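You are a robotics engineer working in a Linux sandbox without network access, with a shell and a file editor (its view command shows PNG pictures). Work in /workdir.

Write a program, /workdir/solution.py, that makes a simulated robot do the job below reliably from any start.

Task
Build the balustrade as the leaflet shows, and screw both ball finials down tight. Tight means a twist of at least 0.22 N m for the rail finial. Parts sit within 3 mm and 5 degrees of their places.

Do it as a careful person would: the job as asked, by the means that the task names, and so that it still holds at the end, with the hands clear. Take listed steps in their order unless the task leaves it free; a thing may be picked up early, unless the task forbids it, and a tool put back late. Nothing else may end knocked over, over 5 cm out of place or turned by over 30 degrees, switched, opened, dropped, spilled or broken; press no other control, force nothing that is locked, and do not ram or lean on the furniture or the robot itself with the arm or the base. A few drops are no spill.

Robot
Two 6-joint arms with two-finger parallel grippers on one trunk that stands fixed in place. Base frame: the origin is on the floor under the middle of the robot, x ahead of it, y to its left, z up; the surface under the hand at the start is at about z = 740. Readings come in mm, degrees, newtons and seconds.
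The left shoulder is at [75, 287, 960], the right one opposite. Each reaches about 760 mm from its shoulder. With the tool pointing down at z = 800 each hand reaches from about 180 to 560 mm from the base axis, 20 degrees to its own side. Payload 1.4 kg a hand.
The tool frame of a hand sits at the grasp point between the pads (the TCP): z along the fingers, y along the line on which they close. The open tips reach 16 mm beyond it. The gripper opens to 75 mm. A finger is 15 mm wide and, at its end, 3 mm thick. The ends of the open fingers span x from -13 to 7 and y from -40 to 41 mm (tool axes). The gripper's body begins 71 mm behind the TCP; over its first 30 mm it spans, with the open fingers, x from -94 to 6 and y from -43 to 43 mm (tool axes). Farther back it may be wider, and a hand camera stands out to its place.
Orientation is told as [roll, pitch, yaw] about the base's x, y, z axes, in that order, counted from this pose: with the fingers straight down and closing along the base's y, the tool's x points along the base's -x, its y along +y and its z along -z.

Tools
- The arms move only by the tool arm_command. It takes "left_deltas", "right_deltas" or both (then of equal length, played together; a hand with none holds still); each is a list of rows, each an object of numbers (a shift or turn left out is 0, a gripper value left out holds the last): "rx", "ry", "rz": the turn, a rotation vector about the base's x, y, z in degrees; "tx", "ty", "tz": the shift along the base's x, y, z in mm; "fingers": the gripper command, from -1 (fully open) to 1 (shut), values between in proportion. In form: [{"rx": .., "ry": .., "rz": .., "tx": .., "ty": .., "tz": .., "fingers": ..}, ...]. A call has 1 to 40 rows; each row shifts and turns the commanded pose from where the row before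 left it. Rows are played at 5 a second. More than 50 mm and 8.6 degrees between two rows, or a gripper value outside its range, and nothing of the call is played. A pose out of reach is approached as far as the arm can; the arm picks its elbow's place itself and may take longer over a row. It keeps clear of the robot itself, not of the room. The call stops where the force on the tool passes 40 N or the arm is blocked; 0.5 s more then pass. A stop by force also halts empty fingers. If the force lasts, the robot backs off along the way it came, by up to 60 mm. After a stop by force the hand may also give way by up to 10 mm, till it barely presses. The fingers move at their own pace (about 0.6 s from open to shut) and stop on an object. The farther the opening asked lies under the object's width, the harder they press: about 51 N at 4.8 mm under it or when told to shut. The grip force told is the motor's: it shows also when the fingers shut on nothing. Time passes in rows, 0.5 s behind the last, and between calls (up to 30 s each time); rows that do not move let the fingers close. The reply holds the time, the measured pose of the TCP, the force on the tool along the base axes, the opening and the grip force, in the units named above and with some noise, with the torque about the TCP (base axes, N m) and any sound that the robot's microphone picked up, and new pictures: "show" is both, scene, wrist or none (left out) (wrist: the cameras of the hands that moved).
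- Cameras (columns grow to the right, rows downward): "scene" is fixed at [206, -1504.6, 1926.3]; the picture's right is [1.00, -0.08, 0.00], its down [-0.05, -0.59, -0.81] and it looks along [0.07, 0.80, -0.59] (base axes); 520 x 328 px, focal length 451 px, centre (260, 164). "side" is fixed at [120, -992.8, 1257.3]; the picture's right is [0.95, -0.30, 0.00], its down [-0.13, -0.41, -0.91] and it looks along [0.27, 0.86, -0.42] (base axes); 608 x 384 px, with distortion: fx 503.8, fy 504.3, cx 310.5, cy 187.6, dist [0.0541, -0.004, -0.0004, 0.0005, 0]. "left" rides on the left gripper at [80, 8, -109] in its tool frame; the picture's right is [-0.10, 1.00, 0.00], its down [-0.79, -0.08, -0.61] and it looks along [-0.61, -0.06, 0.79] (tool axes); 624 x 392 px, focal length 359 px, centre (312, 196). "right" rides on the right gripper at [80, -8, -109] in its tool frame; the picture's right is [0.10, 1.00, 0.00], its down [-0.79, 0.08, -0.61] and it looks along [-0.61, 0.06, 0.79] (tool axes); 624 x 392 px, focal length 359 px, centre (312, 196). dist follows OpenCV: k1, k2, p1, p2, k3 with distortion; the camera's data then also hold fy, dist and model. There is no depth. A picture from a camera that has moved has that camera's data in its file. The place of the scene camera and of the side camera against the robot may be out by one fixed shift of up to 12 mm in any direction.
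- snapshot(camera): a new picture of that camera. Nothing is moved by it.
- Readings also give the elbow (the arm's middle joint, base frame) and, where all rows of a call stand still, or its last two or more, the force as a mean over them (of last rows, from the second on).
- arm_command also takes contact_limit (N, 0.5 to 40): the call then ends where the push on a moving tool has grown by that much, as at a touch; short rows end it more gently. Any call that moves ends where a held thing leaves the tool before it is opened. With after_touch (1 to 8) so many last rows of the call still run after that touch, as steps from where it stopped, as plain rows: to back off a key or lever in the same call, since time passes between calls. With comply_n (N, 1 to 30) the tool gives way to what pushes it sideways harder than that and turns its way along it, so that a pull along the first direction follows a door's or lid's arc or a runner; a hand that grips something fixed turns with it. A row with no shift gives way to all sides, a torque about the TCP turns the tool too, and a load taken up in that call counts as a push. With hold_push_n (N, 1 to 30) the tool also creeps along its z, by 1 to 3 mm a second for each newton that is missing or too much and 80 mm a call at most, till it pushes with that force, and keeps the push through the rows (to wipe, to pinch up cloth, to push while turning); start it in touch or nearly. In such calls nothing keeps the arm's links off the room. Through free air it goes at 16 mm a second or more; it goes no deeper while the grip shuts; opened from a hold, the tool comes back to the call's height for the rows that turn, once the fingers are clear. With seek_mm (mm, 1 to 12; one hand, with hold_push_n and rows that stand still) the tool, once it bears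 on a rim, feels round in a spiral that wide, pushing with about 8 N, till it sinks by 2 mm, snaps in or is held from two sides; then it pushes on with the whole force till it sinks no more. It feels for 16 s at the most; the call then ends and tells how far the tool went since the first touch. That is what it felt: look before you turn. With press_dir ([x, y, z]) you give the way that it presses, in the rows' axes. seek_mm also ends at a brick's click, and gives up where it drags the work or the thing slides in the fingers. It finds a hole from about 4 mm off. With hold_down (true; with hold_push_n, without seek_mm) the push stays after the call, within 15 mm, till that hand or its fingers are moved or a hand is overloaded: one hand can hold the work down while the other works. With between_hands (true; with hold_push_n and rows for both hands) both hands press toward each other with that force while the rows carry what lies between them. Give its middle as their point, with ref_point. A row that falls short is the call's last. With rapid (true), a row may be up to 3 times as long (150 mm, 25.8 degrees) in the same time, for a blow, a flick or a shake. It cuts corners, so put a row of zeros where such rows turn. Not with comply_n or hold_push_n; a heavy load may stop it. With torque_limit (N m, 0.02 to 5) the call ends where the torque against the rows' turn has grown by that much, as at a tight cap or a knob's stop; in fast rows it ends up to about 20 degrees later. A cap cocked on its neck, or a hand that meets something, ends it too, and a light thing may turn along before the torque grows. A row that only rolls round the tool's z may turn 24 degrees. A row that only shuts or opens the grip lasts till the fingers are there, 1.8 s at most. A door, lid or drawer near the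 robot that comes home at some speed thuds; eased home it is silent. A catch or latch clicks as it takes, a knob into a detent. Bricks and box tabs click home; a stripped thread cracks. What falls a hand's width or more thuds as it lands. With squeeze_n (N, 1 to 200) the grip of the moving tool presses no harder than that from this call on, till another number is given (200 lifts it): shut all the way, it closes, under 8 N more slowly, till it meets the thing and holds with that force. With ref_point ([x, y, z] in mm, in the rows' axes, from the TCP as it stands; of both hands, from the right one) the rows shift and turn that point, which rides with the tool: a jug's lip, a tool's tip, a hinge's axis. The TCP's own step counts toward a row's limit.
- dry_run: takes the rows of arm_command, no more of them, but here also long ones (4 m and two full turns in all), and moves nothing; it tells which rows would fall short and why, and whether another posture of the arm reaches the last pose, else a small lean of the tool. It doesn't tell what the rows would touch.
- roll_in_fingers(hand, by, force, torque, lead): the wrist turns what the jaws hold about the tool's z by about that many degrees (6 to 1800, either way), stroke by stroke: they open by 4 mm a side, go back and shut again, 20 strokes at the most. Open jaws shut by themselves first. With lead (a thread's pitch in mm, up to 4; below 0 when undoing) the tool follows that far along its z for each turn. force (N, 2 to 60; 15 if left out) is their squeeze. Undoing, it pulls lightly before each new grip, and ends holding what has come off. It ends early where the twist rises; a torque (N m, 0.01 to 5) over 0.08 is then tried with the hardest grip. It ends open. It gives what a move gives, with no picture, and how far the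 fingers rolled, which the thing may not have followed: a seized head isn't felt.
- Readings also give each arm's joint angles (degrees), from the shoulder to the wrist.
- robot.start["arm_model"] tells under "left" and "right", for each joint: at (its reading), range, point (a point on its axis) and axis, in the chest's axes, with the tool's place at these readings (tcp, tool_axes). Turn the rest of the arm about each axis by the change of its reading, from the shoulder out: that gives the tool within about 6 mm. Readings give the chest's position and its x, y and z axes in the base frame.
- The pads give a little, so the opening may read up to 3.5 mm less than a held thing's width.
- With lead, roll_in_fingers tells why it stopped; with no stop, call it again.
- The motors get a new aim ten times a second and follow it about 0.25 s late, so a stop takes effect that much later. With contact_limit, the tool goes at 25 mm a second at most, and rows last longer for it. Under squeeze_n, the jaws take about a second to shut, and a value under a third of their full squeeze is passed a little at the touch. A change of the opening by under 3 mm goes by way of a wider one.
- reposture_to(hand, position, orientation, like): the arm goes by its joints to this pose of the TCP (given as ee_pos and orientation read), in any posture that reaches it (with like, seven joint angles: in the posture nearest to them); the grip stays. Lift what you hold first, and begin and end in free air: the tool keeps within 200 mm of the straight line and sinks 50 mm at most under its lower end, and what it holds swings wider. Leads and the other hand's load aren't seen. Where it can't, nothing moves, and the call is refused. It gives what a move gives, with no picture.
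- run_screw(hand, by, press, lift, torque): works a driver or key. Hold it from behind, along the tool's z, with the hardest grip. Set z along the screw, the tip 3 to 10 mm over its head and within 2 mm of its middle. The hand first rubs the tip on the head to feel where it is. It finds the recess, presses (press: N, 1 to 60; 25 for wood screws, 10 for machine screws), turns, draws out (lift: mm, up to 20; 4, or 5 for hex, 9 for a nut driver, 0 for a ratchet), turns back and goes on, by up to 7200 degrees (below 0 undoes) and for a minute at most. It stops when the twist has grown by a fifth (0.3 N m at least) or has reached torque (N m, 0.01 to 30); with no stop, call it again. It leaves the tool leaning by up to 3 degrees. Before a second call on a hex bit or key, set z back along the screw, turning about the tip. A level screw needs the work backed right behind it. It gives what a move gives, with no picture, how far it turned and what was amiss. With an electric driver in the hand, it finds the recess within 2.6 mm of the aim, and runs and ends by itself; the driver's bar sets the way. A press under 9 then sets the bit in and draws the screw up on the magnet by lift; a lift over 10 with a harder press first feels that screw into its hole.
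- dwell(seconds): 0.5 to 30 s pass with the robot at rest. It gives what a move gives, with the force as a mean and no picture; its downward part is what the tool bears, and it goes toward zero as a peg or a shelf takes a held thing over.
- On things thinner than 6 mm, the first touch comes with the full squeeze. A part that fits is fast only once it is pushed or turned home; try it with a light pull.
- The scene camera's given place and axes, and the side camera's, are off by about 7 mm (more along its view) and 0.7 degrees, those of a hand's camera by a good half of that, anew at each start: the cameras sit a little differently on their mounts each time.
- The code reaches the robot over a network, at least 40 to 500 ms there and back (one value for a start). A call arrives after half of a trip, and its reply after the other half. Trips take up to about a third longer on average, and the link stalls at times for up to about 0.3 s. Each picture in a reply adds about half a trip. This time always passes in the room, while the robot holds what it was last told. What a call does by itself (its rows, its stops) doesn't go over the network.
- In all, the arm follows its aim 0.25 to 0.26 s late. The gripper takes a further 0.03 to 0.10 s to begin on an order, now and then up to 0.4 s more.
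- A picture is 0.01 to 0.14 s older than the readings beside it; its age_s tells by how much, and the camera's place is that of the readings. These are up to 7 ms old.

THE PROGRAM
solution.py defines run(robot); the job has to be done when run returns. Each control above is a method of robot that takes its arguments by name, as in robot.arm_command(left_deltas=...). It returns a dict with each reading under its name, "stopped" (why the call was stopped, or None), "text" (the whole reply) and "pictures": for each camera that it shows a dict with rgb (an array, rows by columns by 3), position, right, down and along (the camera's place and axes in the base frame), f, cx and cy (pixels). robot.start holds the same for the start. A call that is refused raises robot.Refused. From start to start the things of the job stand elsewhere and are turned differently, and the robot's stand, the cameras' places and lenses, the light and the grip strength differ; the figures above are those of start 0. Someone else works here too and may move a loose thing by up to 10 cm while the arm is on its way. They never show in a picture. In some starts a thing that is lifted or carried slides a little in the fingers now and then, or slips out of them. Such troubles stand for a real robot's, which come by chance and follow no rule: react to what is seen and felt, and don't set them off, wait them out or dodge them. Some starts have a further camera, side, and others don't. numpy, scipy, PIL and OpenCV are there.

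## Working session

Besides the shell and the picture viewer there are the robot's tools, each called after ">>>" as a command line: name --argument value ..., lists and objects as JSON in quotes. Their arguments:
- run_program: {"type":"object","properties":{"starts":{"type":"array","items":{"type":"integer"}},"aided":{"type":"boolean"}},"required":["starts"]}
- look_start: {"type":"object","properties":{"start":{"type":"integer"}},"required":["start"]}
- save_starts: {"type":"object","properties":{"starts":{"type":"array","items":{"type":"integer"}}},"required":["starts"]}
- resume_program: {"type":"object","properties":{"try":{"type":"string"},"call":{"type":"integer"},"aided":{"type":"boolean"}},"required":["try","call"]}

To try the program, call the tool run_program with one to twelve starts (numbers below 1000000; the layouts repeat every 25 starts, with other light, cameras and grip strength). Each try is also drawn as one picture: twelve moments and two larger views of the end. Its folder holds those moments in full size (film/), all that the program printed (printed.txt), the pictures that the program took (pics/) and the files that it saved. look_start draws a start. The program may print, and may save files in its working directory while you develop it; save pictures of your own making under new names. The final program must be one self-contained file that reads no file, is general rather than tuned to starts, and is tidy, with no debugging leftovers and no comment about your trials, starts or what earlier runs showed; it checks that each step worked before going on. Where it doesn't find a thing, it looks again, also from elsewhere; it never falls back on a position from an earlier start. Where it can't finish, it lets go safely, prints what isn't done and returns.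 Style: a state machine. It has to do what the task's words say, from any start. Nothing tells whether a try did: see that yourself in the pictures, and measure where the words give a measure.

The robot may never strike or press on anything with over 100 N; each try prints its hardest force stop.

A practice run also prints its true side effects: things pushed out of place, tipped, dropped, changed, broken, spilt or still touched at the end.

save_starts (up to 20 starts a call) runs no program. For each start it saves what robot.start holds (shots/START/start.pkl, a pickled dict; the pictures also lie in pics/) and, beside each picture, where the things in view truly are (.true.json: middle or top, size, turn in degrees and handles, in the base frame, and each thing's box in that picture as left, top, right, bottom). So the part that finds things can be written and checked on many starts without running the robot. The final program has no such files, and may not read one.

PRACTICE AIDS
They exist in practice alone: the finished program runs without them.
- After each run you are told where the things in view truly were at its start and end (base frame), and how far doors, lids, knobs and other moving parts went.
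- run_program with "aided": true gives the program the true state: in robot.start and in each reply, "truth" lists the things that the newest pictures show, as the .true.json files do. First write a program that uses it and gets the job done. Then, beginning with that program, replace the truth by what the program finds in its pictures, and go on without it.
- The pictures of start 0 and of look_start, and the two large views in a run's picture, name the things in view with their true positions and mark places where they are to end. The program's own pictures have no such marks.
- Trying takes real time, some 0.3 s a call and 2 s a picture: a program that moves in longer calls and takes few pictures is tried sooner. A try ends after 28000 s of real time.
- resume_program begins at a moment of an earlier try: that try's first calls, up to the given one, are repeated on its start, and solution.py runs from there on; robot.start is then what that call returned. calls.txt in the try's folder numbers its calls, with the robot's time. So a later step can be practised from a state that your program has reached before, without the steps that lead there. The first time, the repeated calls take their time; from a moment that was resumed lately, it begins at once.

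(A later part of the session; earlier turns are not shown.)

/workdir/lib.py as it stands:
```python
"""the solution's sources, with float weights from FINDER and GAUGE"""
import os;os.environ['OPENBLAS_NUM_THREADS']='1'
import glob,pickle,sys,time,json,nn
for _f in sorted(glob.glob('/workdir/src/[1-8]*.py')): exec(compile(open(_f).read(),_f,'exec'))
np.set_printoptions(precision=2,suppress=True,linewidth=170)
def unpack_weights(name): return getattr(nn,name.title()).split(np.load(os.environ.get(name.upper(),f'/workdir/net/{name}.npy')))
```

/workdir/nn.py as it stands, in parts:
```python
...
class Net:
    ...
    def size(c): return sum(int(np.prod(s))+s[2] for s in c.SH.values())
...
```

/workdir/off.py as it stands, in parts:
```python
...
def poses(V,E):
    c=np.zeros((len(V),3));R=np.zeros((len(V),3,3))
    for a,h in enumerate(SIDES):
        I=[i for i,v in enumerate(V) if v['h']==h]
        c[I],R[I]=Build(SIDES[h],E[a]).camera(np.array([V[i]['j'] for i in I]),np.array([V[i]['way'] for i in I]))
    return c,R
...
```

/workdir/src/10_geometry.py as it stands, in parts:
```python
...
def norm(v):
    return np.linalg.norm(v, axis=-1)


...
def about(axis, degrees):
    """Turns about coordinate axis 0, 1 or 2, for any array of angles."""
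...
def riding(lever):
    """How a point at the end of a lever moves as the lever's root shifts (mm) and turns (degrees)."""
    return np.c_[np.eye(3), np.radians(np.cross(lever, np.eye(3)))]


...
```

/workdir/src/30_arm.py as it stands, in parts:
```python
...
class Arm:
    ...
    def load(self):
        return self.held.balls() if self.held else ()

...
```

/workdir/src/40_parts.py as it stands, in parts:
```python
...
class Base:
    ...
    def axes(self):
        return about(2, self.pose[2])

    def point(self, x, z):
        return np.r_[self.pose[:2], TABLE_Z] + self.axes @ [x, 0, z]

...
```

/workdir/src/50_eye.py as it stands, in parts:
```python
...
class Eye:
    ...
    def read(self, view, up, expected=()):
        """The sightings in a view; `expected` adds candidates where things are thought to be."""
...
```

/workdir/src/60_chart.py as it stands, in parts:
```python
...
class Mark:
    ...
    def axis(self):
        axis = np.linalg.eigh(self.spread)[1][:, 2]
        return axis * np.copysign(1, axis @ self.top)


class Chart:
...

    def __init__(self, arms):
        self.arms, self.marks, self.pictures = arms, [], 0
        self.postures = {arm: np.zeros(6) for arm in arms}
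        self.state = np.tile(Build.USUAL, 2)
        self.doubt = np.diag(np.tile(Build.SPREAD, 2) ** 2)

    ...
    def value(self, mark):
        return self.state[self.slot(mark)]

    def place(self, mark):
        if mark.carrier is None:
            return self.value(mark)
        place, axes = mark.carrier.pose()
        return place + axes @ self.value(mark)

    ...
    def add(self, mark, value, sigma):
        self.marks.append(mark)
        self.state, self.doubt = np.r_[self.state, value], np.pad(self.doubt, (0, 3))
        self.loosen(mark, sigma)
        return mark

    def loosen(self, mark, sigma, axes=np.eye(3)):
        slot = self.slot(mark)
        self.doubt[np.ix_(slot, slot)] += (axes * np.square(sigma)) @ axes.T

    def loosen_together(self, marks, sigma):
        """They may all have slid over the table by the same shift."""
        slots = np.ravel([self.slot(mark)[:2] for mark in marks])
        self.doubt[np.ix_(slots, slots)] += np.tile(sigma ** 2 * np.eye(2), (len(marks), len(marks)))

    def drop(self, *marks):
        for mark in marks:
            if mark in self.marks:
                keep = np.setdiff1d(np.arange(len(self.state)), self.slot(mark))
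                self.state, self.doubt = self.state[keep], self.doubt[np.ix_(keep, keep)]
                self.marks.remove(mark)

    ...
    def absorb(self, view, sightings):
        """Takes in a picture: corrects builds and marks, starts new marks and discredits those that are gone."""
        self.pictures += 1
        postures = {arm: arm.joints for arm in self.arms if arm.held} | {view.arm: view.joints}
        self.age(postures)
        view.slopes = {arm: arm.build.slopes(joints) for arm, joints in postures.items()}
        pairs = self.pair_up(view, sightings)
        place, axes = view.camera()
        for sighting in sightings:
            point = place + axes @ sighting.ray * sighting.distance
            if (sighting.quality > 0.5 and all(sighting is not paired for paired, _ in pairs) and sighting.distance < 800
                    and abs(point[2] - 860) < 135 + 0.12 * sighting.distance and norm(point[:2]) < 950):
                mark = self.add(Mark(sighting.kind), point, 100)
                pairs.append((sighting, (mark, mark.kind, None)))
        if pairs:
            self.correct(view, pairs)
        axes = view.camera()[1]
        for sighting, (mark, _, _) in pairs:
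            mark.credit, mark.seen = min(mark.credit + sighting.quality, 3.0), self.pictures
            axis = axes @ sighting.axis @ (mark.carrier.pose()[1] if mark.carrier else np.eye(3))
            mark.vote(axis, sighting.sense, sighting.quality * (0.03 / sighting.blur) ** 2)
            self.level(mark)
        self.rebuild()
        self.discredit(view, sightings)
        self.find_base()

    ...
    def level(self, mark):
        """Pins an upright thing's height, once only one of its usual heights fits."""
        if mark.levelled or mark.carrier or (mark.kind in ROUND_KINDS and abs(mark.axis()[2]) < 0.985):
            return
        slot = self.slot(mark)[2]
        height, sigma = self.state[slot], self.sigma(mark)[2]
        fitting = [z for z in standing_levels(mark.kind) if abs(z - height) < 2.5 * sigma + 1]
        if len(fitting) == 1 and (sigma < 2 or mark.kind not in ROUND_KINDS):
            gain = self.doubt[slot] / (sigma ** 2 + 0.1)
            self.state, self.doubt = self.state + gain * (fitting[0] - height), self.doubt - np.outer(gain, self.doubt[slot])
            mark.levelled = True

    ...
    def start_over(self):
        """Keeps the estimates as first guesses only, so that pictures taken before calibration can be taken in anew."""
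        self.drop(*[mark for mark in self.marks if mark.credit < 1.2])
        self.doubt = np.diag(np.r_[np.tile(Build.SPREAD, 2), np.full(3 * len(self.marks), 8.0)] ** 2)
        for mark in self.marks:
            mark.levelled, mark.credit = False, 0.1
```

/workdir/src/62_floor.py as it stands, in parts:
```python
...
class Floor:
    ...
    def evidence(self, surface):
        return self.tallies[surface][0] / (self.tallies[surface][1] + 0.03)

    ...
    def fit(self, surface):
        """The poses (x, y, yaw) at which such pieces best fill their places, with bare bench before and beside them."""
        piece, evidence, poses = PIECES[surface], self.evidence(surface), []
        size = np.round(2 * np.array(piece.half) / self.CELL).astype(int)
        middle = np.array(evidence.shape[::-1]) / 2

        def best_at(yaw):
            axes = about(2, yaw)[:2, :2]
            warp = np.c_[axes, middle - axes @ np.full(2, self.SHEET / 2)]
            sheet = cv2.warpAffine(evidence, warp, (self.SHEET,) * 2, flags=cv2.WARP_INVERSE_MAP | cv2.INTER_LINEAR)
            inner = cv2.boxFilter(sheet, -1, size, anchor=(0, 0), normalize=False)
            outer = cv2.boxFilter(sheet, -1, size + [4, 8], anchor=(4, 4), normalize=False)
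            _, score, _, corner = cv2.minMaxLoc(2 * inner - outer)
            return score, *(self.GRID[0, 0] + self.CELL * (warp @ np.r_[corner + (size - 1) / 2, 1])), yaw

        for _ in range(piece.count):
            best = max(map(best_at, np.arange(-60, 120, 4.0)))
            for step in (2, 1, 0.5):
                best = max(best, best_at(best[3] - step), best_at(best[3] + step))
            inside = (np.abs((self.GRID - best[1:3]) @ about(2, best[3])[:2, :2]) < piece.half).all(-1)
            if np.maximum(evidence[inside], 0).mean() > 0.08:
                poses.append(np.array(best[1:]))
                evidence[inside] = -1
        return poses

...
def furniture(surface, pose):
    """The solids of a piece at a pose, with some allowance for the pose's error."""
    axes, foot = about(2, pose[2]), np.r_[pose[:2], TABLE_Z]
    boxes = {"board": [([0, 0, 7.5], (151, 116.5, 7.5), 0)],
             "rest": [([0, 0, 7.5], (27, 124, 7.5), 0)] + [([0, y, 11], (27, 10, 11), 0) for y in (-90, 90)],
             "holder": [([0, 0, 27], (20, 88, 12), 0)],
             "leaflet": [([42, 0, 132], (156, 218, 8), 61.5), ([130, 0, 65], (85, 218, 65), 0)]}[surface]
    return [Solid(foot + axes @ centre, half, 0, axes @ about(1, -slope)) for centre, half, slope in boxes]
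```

View /tmp/a.png

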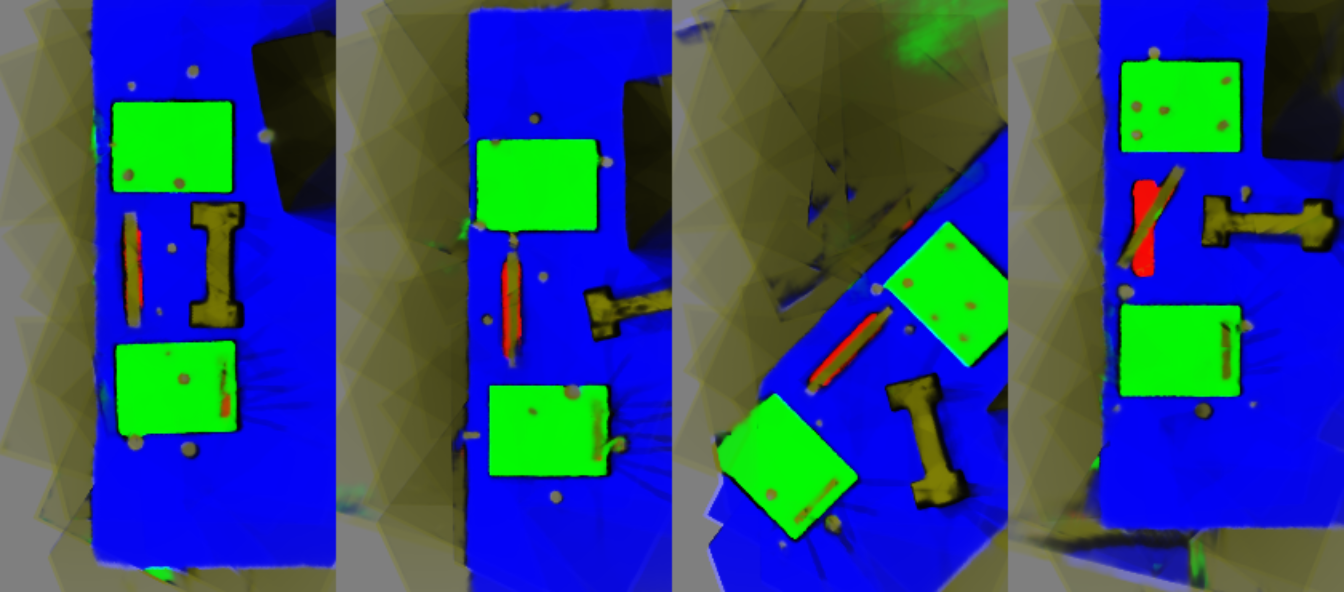

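```bash
cd /workdir; python3 - <<'E'
import re
p='src/62_floor.py';s=open(p).read()
s=s.replace('''            _, score, _, corner = cv2.minMaxLoc(2 * inner - outer)
            return score, *''','''            shown = cv2.boxFilter(np.maximum(sheet, 0), -1, size, anchor=(0, 0)) > 0.08
            _, score, _, corner = cv2.minMaxLoc(np.where(shown, 2 * inner - outer, -np.inf))
            return score, *''')
s=s.replace('''            inside = (np.abs((self.GRID - best[1:3]) @ about(2, best[3])[:2, :2]) < piece.half).all(-1)
            if np.maximum(evidence[inside], 0).mean() > 0.08:
                poses.append(np.array(best[1:]))
                evidence[inside] = -1
''','''            if best[0] > -size.prod():
                poses.append(np.array(best[1:]))
                evidence[(np.abs((self.GRID - best[1:3]) @ about(2, best[3])[:2, :2]) < piece.half).all(-1)] = -1
''')
s=s.replace('''"rest": [([0, 0, 7.5], (27, 124, 7.5), 0)] + [([0, y, 11], (27, 10, 11), 0) for y in (-90, 90)],''','''"rest": [([0, 0, 7.5], (28, 135, 7.5), 0)] + [([0, y, 11], (28, 28, 11), 0) for y in (-90, 90)],''')
open(p,'w').write(s)
p='src/60_chart.py';s=open(p).read()
s=s.replace('''    def __init__(self, arms):
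        self.arms, self.marks, self.pictures = arms, [], 0
''','''    def __init__(self, arms):
        self.arms, self.marks, self.pictures = arms, [], 0
        self.rough, self.started = True, 0      # whether this is a first pass, and how many marks were started
''')
s=s.replace('''        self.state, self.doubt = np.r_[self.state, value], np.pad(self.doubt, (0, 3))
        self.loosen(mark, sigma)
        return mark

    def loosen(self, mark, sigma, axes=np.eye(3)):
        slot = self.slot(mark)
        self.doubt[np.ix_(slot, slot)] += (axes * np.square(sigma)) @ axes.T

    def loosen_together(self, marks, sigma):
        """They may all have slid over the table by the same shift."""
        slots = np.ravel([self.slot(mark)[:2] for mark in marks])
        self.doubt[np.ix_(slots, slots)] += np.tile(sigma ** 2 * np.eye(2), (len(marks), len(marks)))
''','''        self.started += 1
        self.state, self.doubt = np.r_[self.state, value], np.pad(self.doubt, (0, 3))
        self.doubt[self.slot(mark), self.slot(mark)] = np.square(sigma)
        return mark

    def loosen(self, marks, shift, twist=(0, 0, 0), pivot=np.zeros(3)):
        """The marks may have moved as one body: by this much along each axis, and by this much about the pivot."""
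        moves = [riding(self.value(mark) - pivot) for mark in marks]
        moves = np.vstack([np.vstack([move[:2] * [1, 1, 0, 0, 0, 1], np.eye(6)[5]]) if mark.kind == "base" else move
                           for mark, move in zip(marks, moves)]) * np.r_[shift, twist]
        slots = np.ravel([self.slot(mark) for mark in marks])
        self.doubt[np.ix_(slots, slots)] += moves @ moves.T
''')
s=s.replace('''        if mark.levelled or mark.carrier or (mark.kind in ROUND_KINDS and abs(mark.axis()[2]) < 0.985):''','''        if self.rough or mark.levelled or mark.carrier or (mark.kind in ROUND_KINDS and abs(mark.axis()[2]) < 0.985):''')
s=s.replace('''        self.drop(*[mark for mark in self.marks if mark.credit < 1.2])
''','''        self.rough = False
        self.drop(*[mark for mark in self.marks if mark.credit < 1.2])
''').replace('''            mark.levelled, mark.credit = False, 0.1''','''            mark.credit = 0.1''')
s=s.replace('''                    and abs(point[2] - 860) < 135 + 0.12 * sighting.distance and norm(point[:2]) < 950):''','''                    and abs(point[2] - 860) < 135 + 0.12 * sighting.distance and norm(point[:2]) < 950
                    and not any(mark.carrier and mark.kind == sighting.kind and norm(self.place(mark) - point) < 45
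                                for mark in self.marks)):''')
open(p,'w').write(s)
E
(python3 rp.py lab/010*.an > /tmp/a.txt &  python3 rp.py lab/011*.an lab/009*.an >/tmp/b.txt; wait); cat /tmp/a.txt /tmp/b.txt | cut -c1-250
```

```text
1  mean [ 0.58 -0.21  0.  ] sd [0.4  0.35 0.13] missing [] extra []
  board [-3  0  0]  board [-3  0  1]  rest [ 4 16  1]  holder [-1 -1  1]  leaflet [-14  -3   0]  t 3.6 1.7
10  mean [-0.28  0.16  0.  ] sd [0.31 0.17 0.31] missing [] extra []
  board [ 0 -1  0]  board [-3  1 -1]  rest [-4 -3 -1]  holder [-4 -1  0]  leaflet [-16   1   0]  t 3.3 1.2
11  mean [0.16 0.31 0.07] sd [0.24 0.26 0.23] missing [] extra []
  board [-1  1  0]  board [-3  1  0]  rest [-2 20  0]  holder [-3  1  0]  leaflet [-14  -2   0]  t 1.8 0.6
12  mean [ 0.32 -0.26 -0.05] sd [0.21 0.23 0.32] missing [] extra []
  board [ 0 -1  0]  board [-2  0  0]  rest [  4 -18   0]  holder [-2  1  1]  leaflet [-16   4  -3]  t 2.2 0.6
2  mean [ 0.37  0.01 -0.07] sd [0.21 0.22 0.17] missing [] extra []
  board [3 0 0]  board [-3 -1  0]  rest [-1 -4  1]  holder [-3 -1  1]  leaflet [-15   0  -1]  t 1.7 0.5
3  mean [ 0.2  -0.28 -0.05] sd [0.16 0.39 0.17] missing [] extra []
  board [-1 -1  1]  board [-2  1  0]  rest [  2 -12   1]  holder [-6 -2  0]  leaflet [-12   3   0]  t 1.7 0.7
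4  mean [ 0.73 -0.14 -0.02] sd [0.28 0.24 0.32] missing [] extra [('stud', [675, 70, 949], 0.9)]
  board [ 0 -2 -1]  board [-2  1  1]  rest [-2 -4 -1]  holder [-1  0  1]  leaflet [-12   1  -1]  t 1.8 0.5
5  mean [ 0.06 -0.29 -0.14] sd [0.46 0.36 0.34] missing [] extra [('shoulder', [580, -20, 748], 0.9)]
  board [-2  0  0]  board [-3  0  0]  rest [-1 15 -2]  holder [-2  0 -1]  leaflet [-17  -2   1]  t 1.7 0.5
6  mean [ 0.38  0.02 -0.04] sd [0.51 0.39 0.45] missing [] extra []
  board [-1 -1  0]  board [-4  2 -1]  rest [ 3  4 -1]  holder [-4  1 -1]  leaflet [-12   1   1]  t 1.7 0.5
7  mean [ 0.33 -0.17 -0.01] sd [0.33 0.38 0.27] missing [('cup', [368.0, 177.0, 755.0])] extra [('cup', [394, 207, 755], 3.0), ('stud', [502, 160, 949], 0.9)]
  board [-2  1  0]  board [-1  0  0]  rest [-2 -5 -1]  holder [-6  1  0]  leaflet [-15  -2   0]  t 2.1 0.7
8  mean [ 0.5   0.15 -0.12] sd [1.17 0.59 0.75] missing [] extra [('tip', [624, 370, 902], 1.3)]
  board [-2 -1  0]  board [0 0 0]  rest [-1  2 -1]  holder [-3  1  0]  leaflet [-13  -1  -1]  t 2.2 0.7
9  mean [ 0.36 -0.16 -0.32] sd [0.78 0.28 0.49] missing [] extra []
  board [ 0 -1  0]  board [-3  1  0]  rest [-3  0  0]  holder [0 3 0]  leaflet [-14  -2   0]  t 1.9 0.6
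13  mean [ 0.7   0.4  -0.17] sd [0.41 0.31 0.52] missing [] extra []
  board [-1  2  0]  board [0 1 0]  rest [-2 -2  0]  holder [-2  1 -3]  leaflet [-14   5   0]  t 3.2 1.4
14  mean [0.38 0.48 0.45] sd [1.74 0.89 2.33] missing [] extra []
  board [-3 -2 -1]  board [-3  1 -1]  rest [-4 -7 -1]  holder [-1  0  0]  leaflet [ -8 -12   0]  t 3.1 1.2
15  mean [-0.08 -0.91 -0.15] sd [0.69 0.53 0.45] missing [] extra []
  board [-3 -2  0]  board [-6  2  0]  rest [ 3 11  1]  holder [-2 -1  0]  leaflet [-12  -4   0]  t 1.9 0.7
16  mean [ 0.02  0.65 -0.16] sd [0.26 0.42 0.62] missing [] extra []
  board [0 1 0]  board [ 1 -1  0]  rest [-1 -3  0]  holder [-4  1  0]  leaflet [-20   4   0]  t 2.2 0.7
17  mean [ 0.24 -0.49 -0.22] sd [0.33 0.37 0.65] missing [] extra []
  board [ 0 -1  0]  board [-3 -1  0]  rest [4 1 0]  holder [-5  0  0]  leaflet [-12   4   0]  t 1.7 0.5
18  mean [ 0.72  0.49 -0.09] sd [0.42 0.92 0.33] missing [] extra []
  board [-3 -2  0]  board [-4  1  0]  rest [ 1 -2  1]  holder [-2  2 -1]  leaflet [-12   0   0]  t 1.6 0.6
19  mean [0.48 0.1  0.03] sd [0.84 0.7  0.15] missing [('cover', [12.0, 490.0, 759.0])] extra []
  board [-2 -3  0]  board [-3 -4 -1]  rest [ 0 -1 -1]  holder [ 0 -1  0]  leaflet [-14 -10  -2]  t 1.8 0.5
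20  mean [ 0.01 -0.62 -0.07] sd [0.47 0.29 0.22] missing [] extra [('stud', [509, 10, 988], 1.0)]
  board [-1 -1  0]  board [-3 -1 -1]  rest [-1 -2 -1]  holder [-3  0  0]  leaflet [-13  -1   1]  t 1.8 0.5
21  mean [-0.42  0.74 -0.17] sd [0.36 0.3  0.19] missing [] extra [('stud', [276, 269, 949], 1.0)]
  board [-2 -1  0]  board [0 2 0]  rest [-3  0 -1]  holder [-4 -1  0]  leaflet [-13   2   0]  t 1.6 0.5
22  mean [ 0.58  0.05 -0.04] sd [0.25 0.46 0.32] missing [('finial', [334.0, -277.0, 778.0])] extra [('finial', [445, -392, 778], 3.0)]
  board [ 1 -2  0]  board [-1  2  0]  rest [-3  1  0]  holder [-4 -1  0]  leaflet [-13  -1   0]  t 1.9 0.9
23  mean [0.83 0.11 0.03] sd [0.29 0.31 0.26] missing [] extra []
  board [0 2 0]  board [-2  0  2]  MISSING rest  holder [-2  1  2]  leaflet [-9  3  0]  t 2.2 0.9
24  mean [ 0.69  0.22 -0.  ] sd [0.31 0.25 0.17] missing [] extra [('stud', [629, 73, 1028], 1.0)]
  board [0 2 0]  board [0 1 0]  rest [1 1 0]  holder [-4  0  0]  leaflet [-17   0   0]  t 2.1 0.7
0  mean [ 1.74 -0.18 -0.08] sd [2.42 3.28 0.27] missing [('tip', [442.0, 374.0, 919.0])] extra [('tip', [455, 362, 919], 3.0)]
  board [0 1 0]  board [-4 -1 -1]  rest [  0 -18   0]  holder [-3  1  0]  leaflet [-13   2   0]  t 2.2 0.9
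```

```bash
cd /workdir; sed -i 's/anchor=(0, 0)) > 0.08/anchor=(0, 0)) > 0.04/' src/62_floor.py; python3 rp.py lab/*_start23.an; python3 - <<'E'
import json,glob
for n in range(0,25):
    T=json.load(open(f'shots/{n}/pics/000_scene.true.json'))['things']
    print(n,[(t['tilt']) for t in T if 'plain' in t['name']],[(t['centre'],t['yaw'],t['tilt']) for t in T if t['name']=='top rail'])
E
grep -n "QUANT" -A6 train.py | head -60; grep -n "def split" -B2 -A12 nn.py; ls -la net/*.npy
```

```text
23  mean [0.83 0.11 0.03] sd [0.29 0.31 0.26] missing [] extra []
  board [0 2 0]  board [-2  0  2]  rest [ 2 17  2]  holder [-2  1  2]  leaflet [-9  3  0]  t 2.3 0.9
0 [0, 0, 0] [([258.0, -14.0, 771.0], -84.0, 0)]
1 [0, 0, 0] [([260.0, -40.0, 771.0], -90.0, 0)]
2 [0, 0, 0] [([303.0, -28.0, 771.0], -89.0, 0)]
3 [0, 0, 0] [([253.0, 9.0, 771.0], -87.0, 0)]
4 [0, 0, 0] [([326.0, 50.0, 771.0], -83.0, 0)]
5 [0, 0, 0] [([319.0, -148.0, 771.0], -92.0, 0)]
6 [0, 0, 0] [([253.0, 9.0, 771.0], -92.0, 0)]
7 [0, 0, 0] [([311.0, 77.0, 771.0], -89.0, 0)]
8 [0, 0, 0] [([422.0, -11.0, 771.0], -89.0, 0)]
9 [0, 0, 0] [([277.0, -119.0, 761.0], -60.0, 0)]
10 [0, 0, 0] [([360.0, -90.0, 771.0], -90.0, 0)]
11 [0, 0, 0] [([310.0, -40.0, 771.0], -90.0, 0)]
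12 [0, 0, 0] [([260.0, -90.0, 771.0], -90.0, 0)]
13 [0, 0, 0] [([273.0, -11.0, 761.0], -122.0, 0)]
14 [0, 0, 0] [([297.0, 128.0, 749.0], -46.0, 0)]
15 [0, 0, 0] [([205.0, -95.0, 771.0], -94.0, 0)]
16 [0, 0, 0] [([379.0, -33.0, 771.0], -94.0, 0)]
17 [0, 0, 0] [([261.0, -61.0, 771.0], -88.0, 0)]
18 [0, 0, 0] [([285.0, 5.0, 771.0], -96.0, 0)]
19 [0, 0, 0] [([356.0, 220.0, 771.0], -46.0, 0)]
20 [0, 0, 0] [([304.0, -10.0, 771.0], -90.0, 0)]
21 [0, 0, 0] [([360.0, 114.0, 771.0], -90.0, 0)]
22 [0, 0, 0] [([329.0, 31.0, 749.0], -94.0, 0)]
23 [0, 0, 0] [([253.0, 13.0, 771.0], -92.0, 0)]
24 [0, 0, 0] [([310.0, -90.0, 771.0], -90.0, 0)]
1:"""train.py Finder|Gauge out minutes lr [from] ; env DATA (globs), BOOST (dict), PROCS, QUANT (step as share of a layer's spread)"""
2-from nn import *
3-import multiprocessing as mp,collections
4:N=globals()[sys.argv[1]];out,mins,lr=sys.argv[2],float(sys.argv[3]),float(sys.argv[4]);Q=float(os.environ.get('QUANT',0));SIZE=N.size();split=N.split
5-D=N.data(sorted(f[:-3] for g in os.environ.get('DATA','lab/*.ix').split() for f in glob.glob(g)));print(len(D.I),'items',SIZE,'weights',flush=True)
6-sh=np.frombuffer(mp.RawArray('f',4*SIZE),f4).reshape(4,SIZE);V,M,S,EMA=sh;steps=mp.RawValue('i',0);lock=mp.Lock()
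7-if len(sys.argv)>5: V[:]=np.load(sys.argv[5])
8-else: N.init(V)
9-EMA[:]=V;t0=time.time()
10-def ortho(A):
22-    def size(c): return sum(int(np.prod(s))+s[2] for s in c.SH.values())
23-    @classmethod
24:    def split(c,v):
25-        o={};i=0
26-        for k,s in c.SH.items(): n=int(np.prod(s));o[k]=(v[i:i+n].reshape(s),v[i+n:i+n+s[2]]);i+=n+s[2]
27-        return o
28-    @classmethod
29-    def init(c,v):
30-        r=np.random.default_rng(0)
31-        for k,(w,b) in c.split(v).items(): w[:]=r.normal(size=w.shape)*np.sqrt(2/w.shape[0]/w.shape[1])*(.2 if k[1:]=='2' or k=='out' else .6 if k[:2] in('up','sk') else 1);b[:]=0
32-    def __init__(s,v): s.P=s.split(v);s.S={};s.g=np.zeros(len(v),f4);s.G=s.split(s.g)
33-    def refresh(s): s.T={k:np.ascontiguousarray(w.transpose(0,2,1)) for k,(w,b) in s.P.items()}
34-    def conv(s,k,x,d=1,relu=True):
35-        W,b=s.P[k];n,h,w,c=x.shape
36-        if len(W)==1: X=np.maximum(x,0) if relu else np.ascontiguousarray(x);offs=[0];d=0
-rw-r--r-- 1 agent agent  967616 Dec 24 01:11 net/f1.npy
-rw-r--r-- 1 agent agent  967616 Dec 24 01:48 net/f2.npy
lrwxrwxrwx 1 agent agent       6 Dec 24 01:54 net/finder.npy -> f2.npy
-rw-r--r-- 1 agent agent  999680 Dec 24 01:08 net/g1.npy
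-rw-r--r-- 1 agent agent  999680 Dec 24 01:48 net/g2.npy
lrwxrwxrwx 1 agent agent       6 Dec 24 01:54 net/gauge.npy -> g2.npy
-rw-r--r-- 1 agent agent 1397056 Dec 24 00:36 net/r1.npy
-rw-r--r-- 1 agent agent 1397056 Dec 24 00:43 net/x1.npy
-rw-r--r-- 1 agent agent 1397056 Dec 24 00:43 net/x2.npy
```

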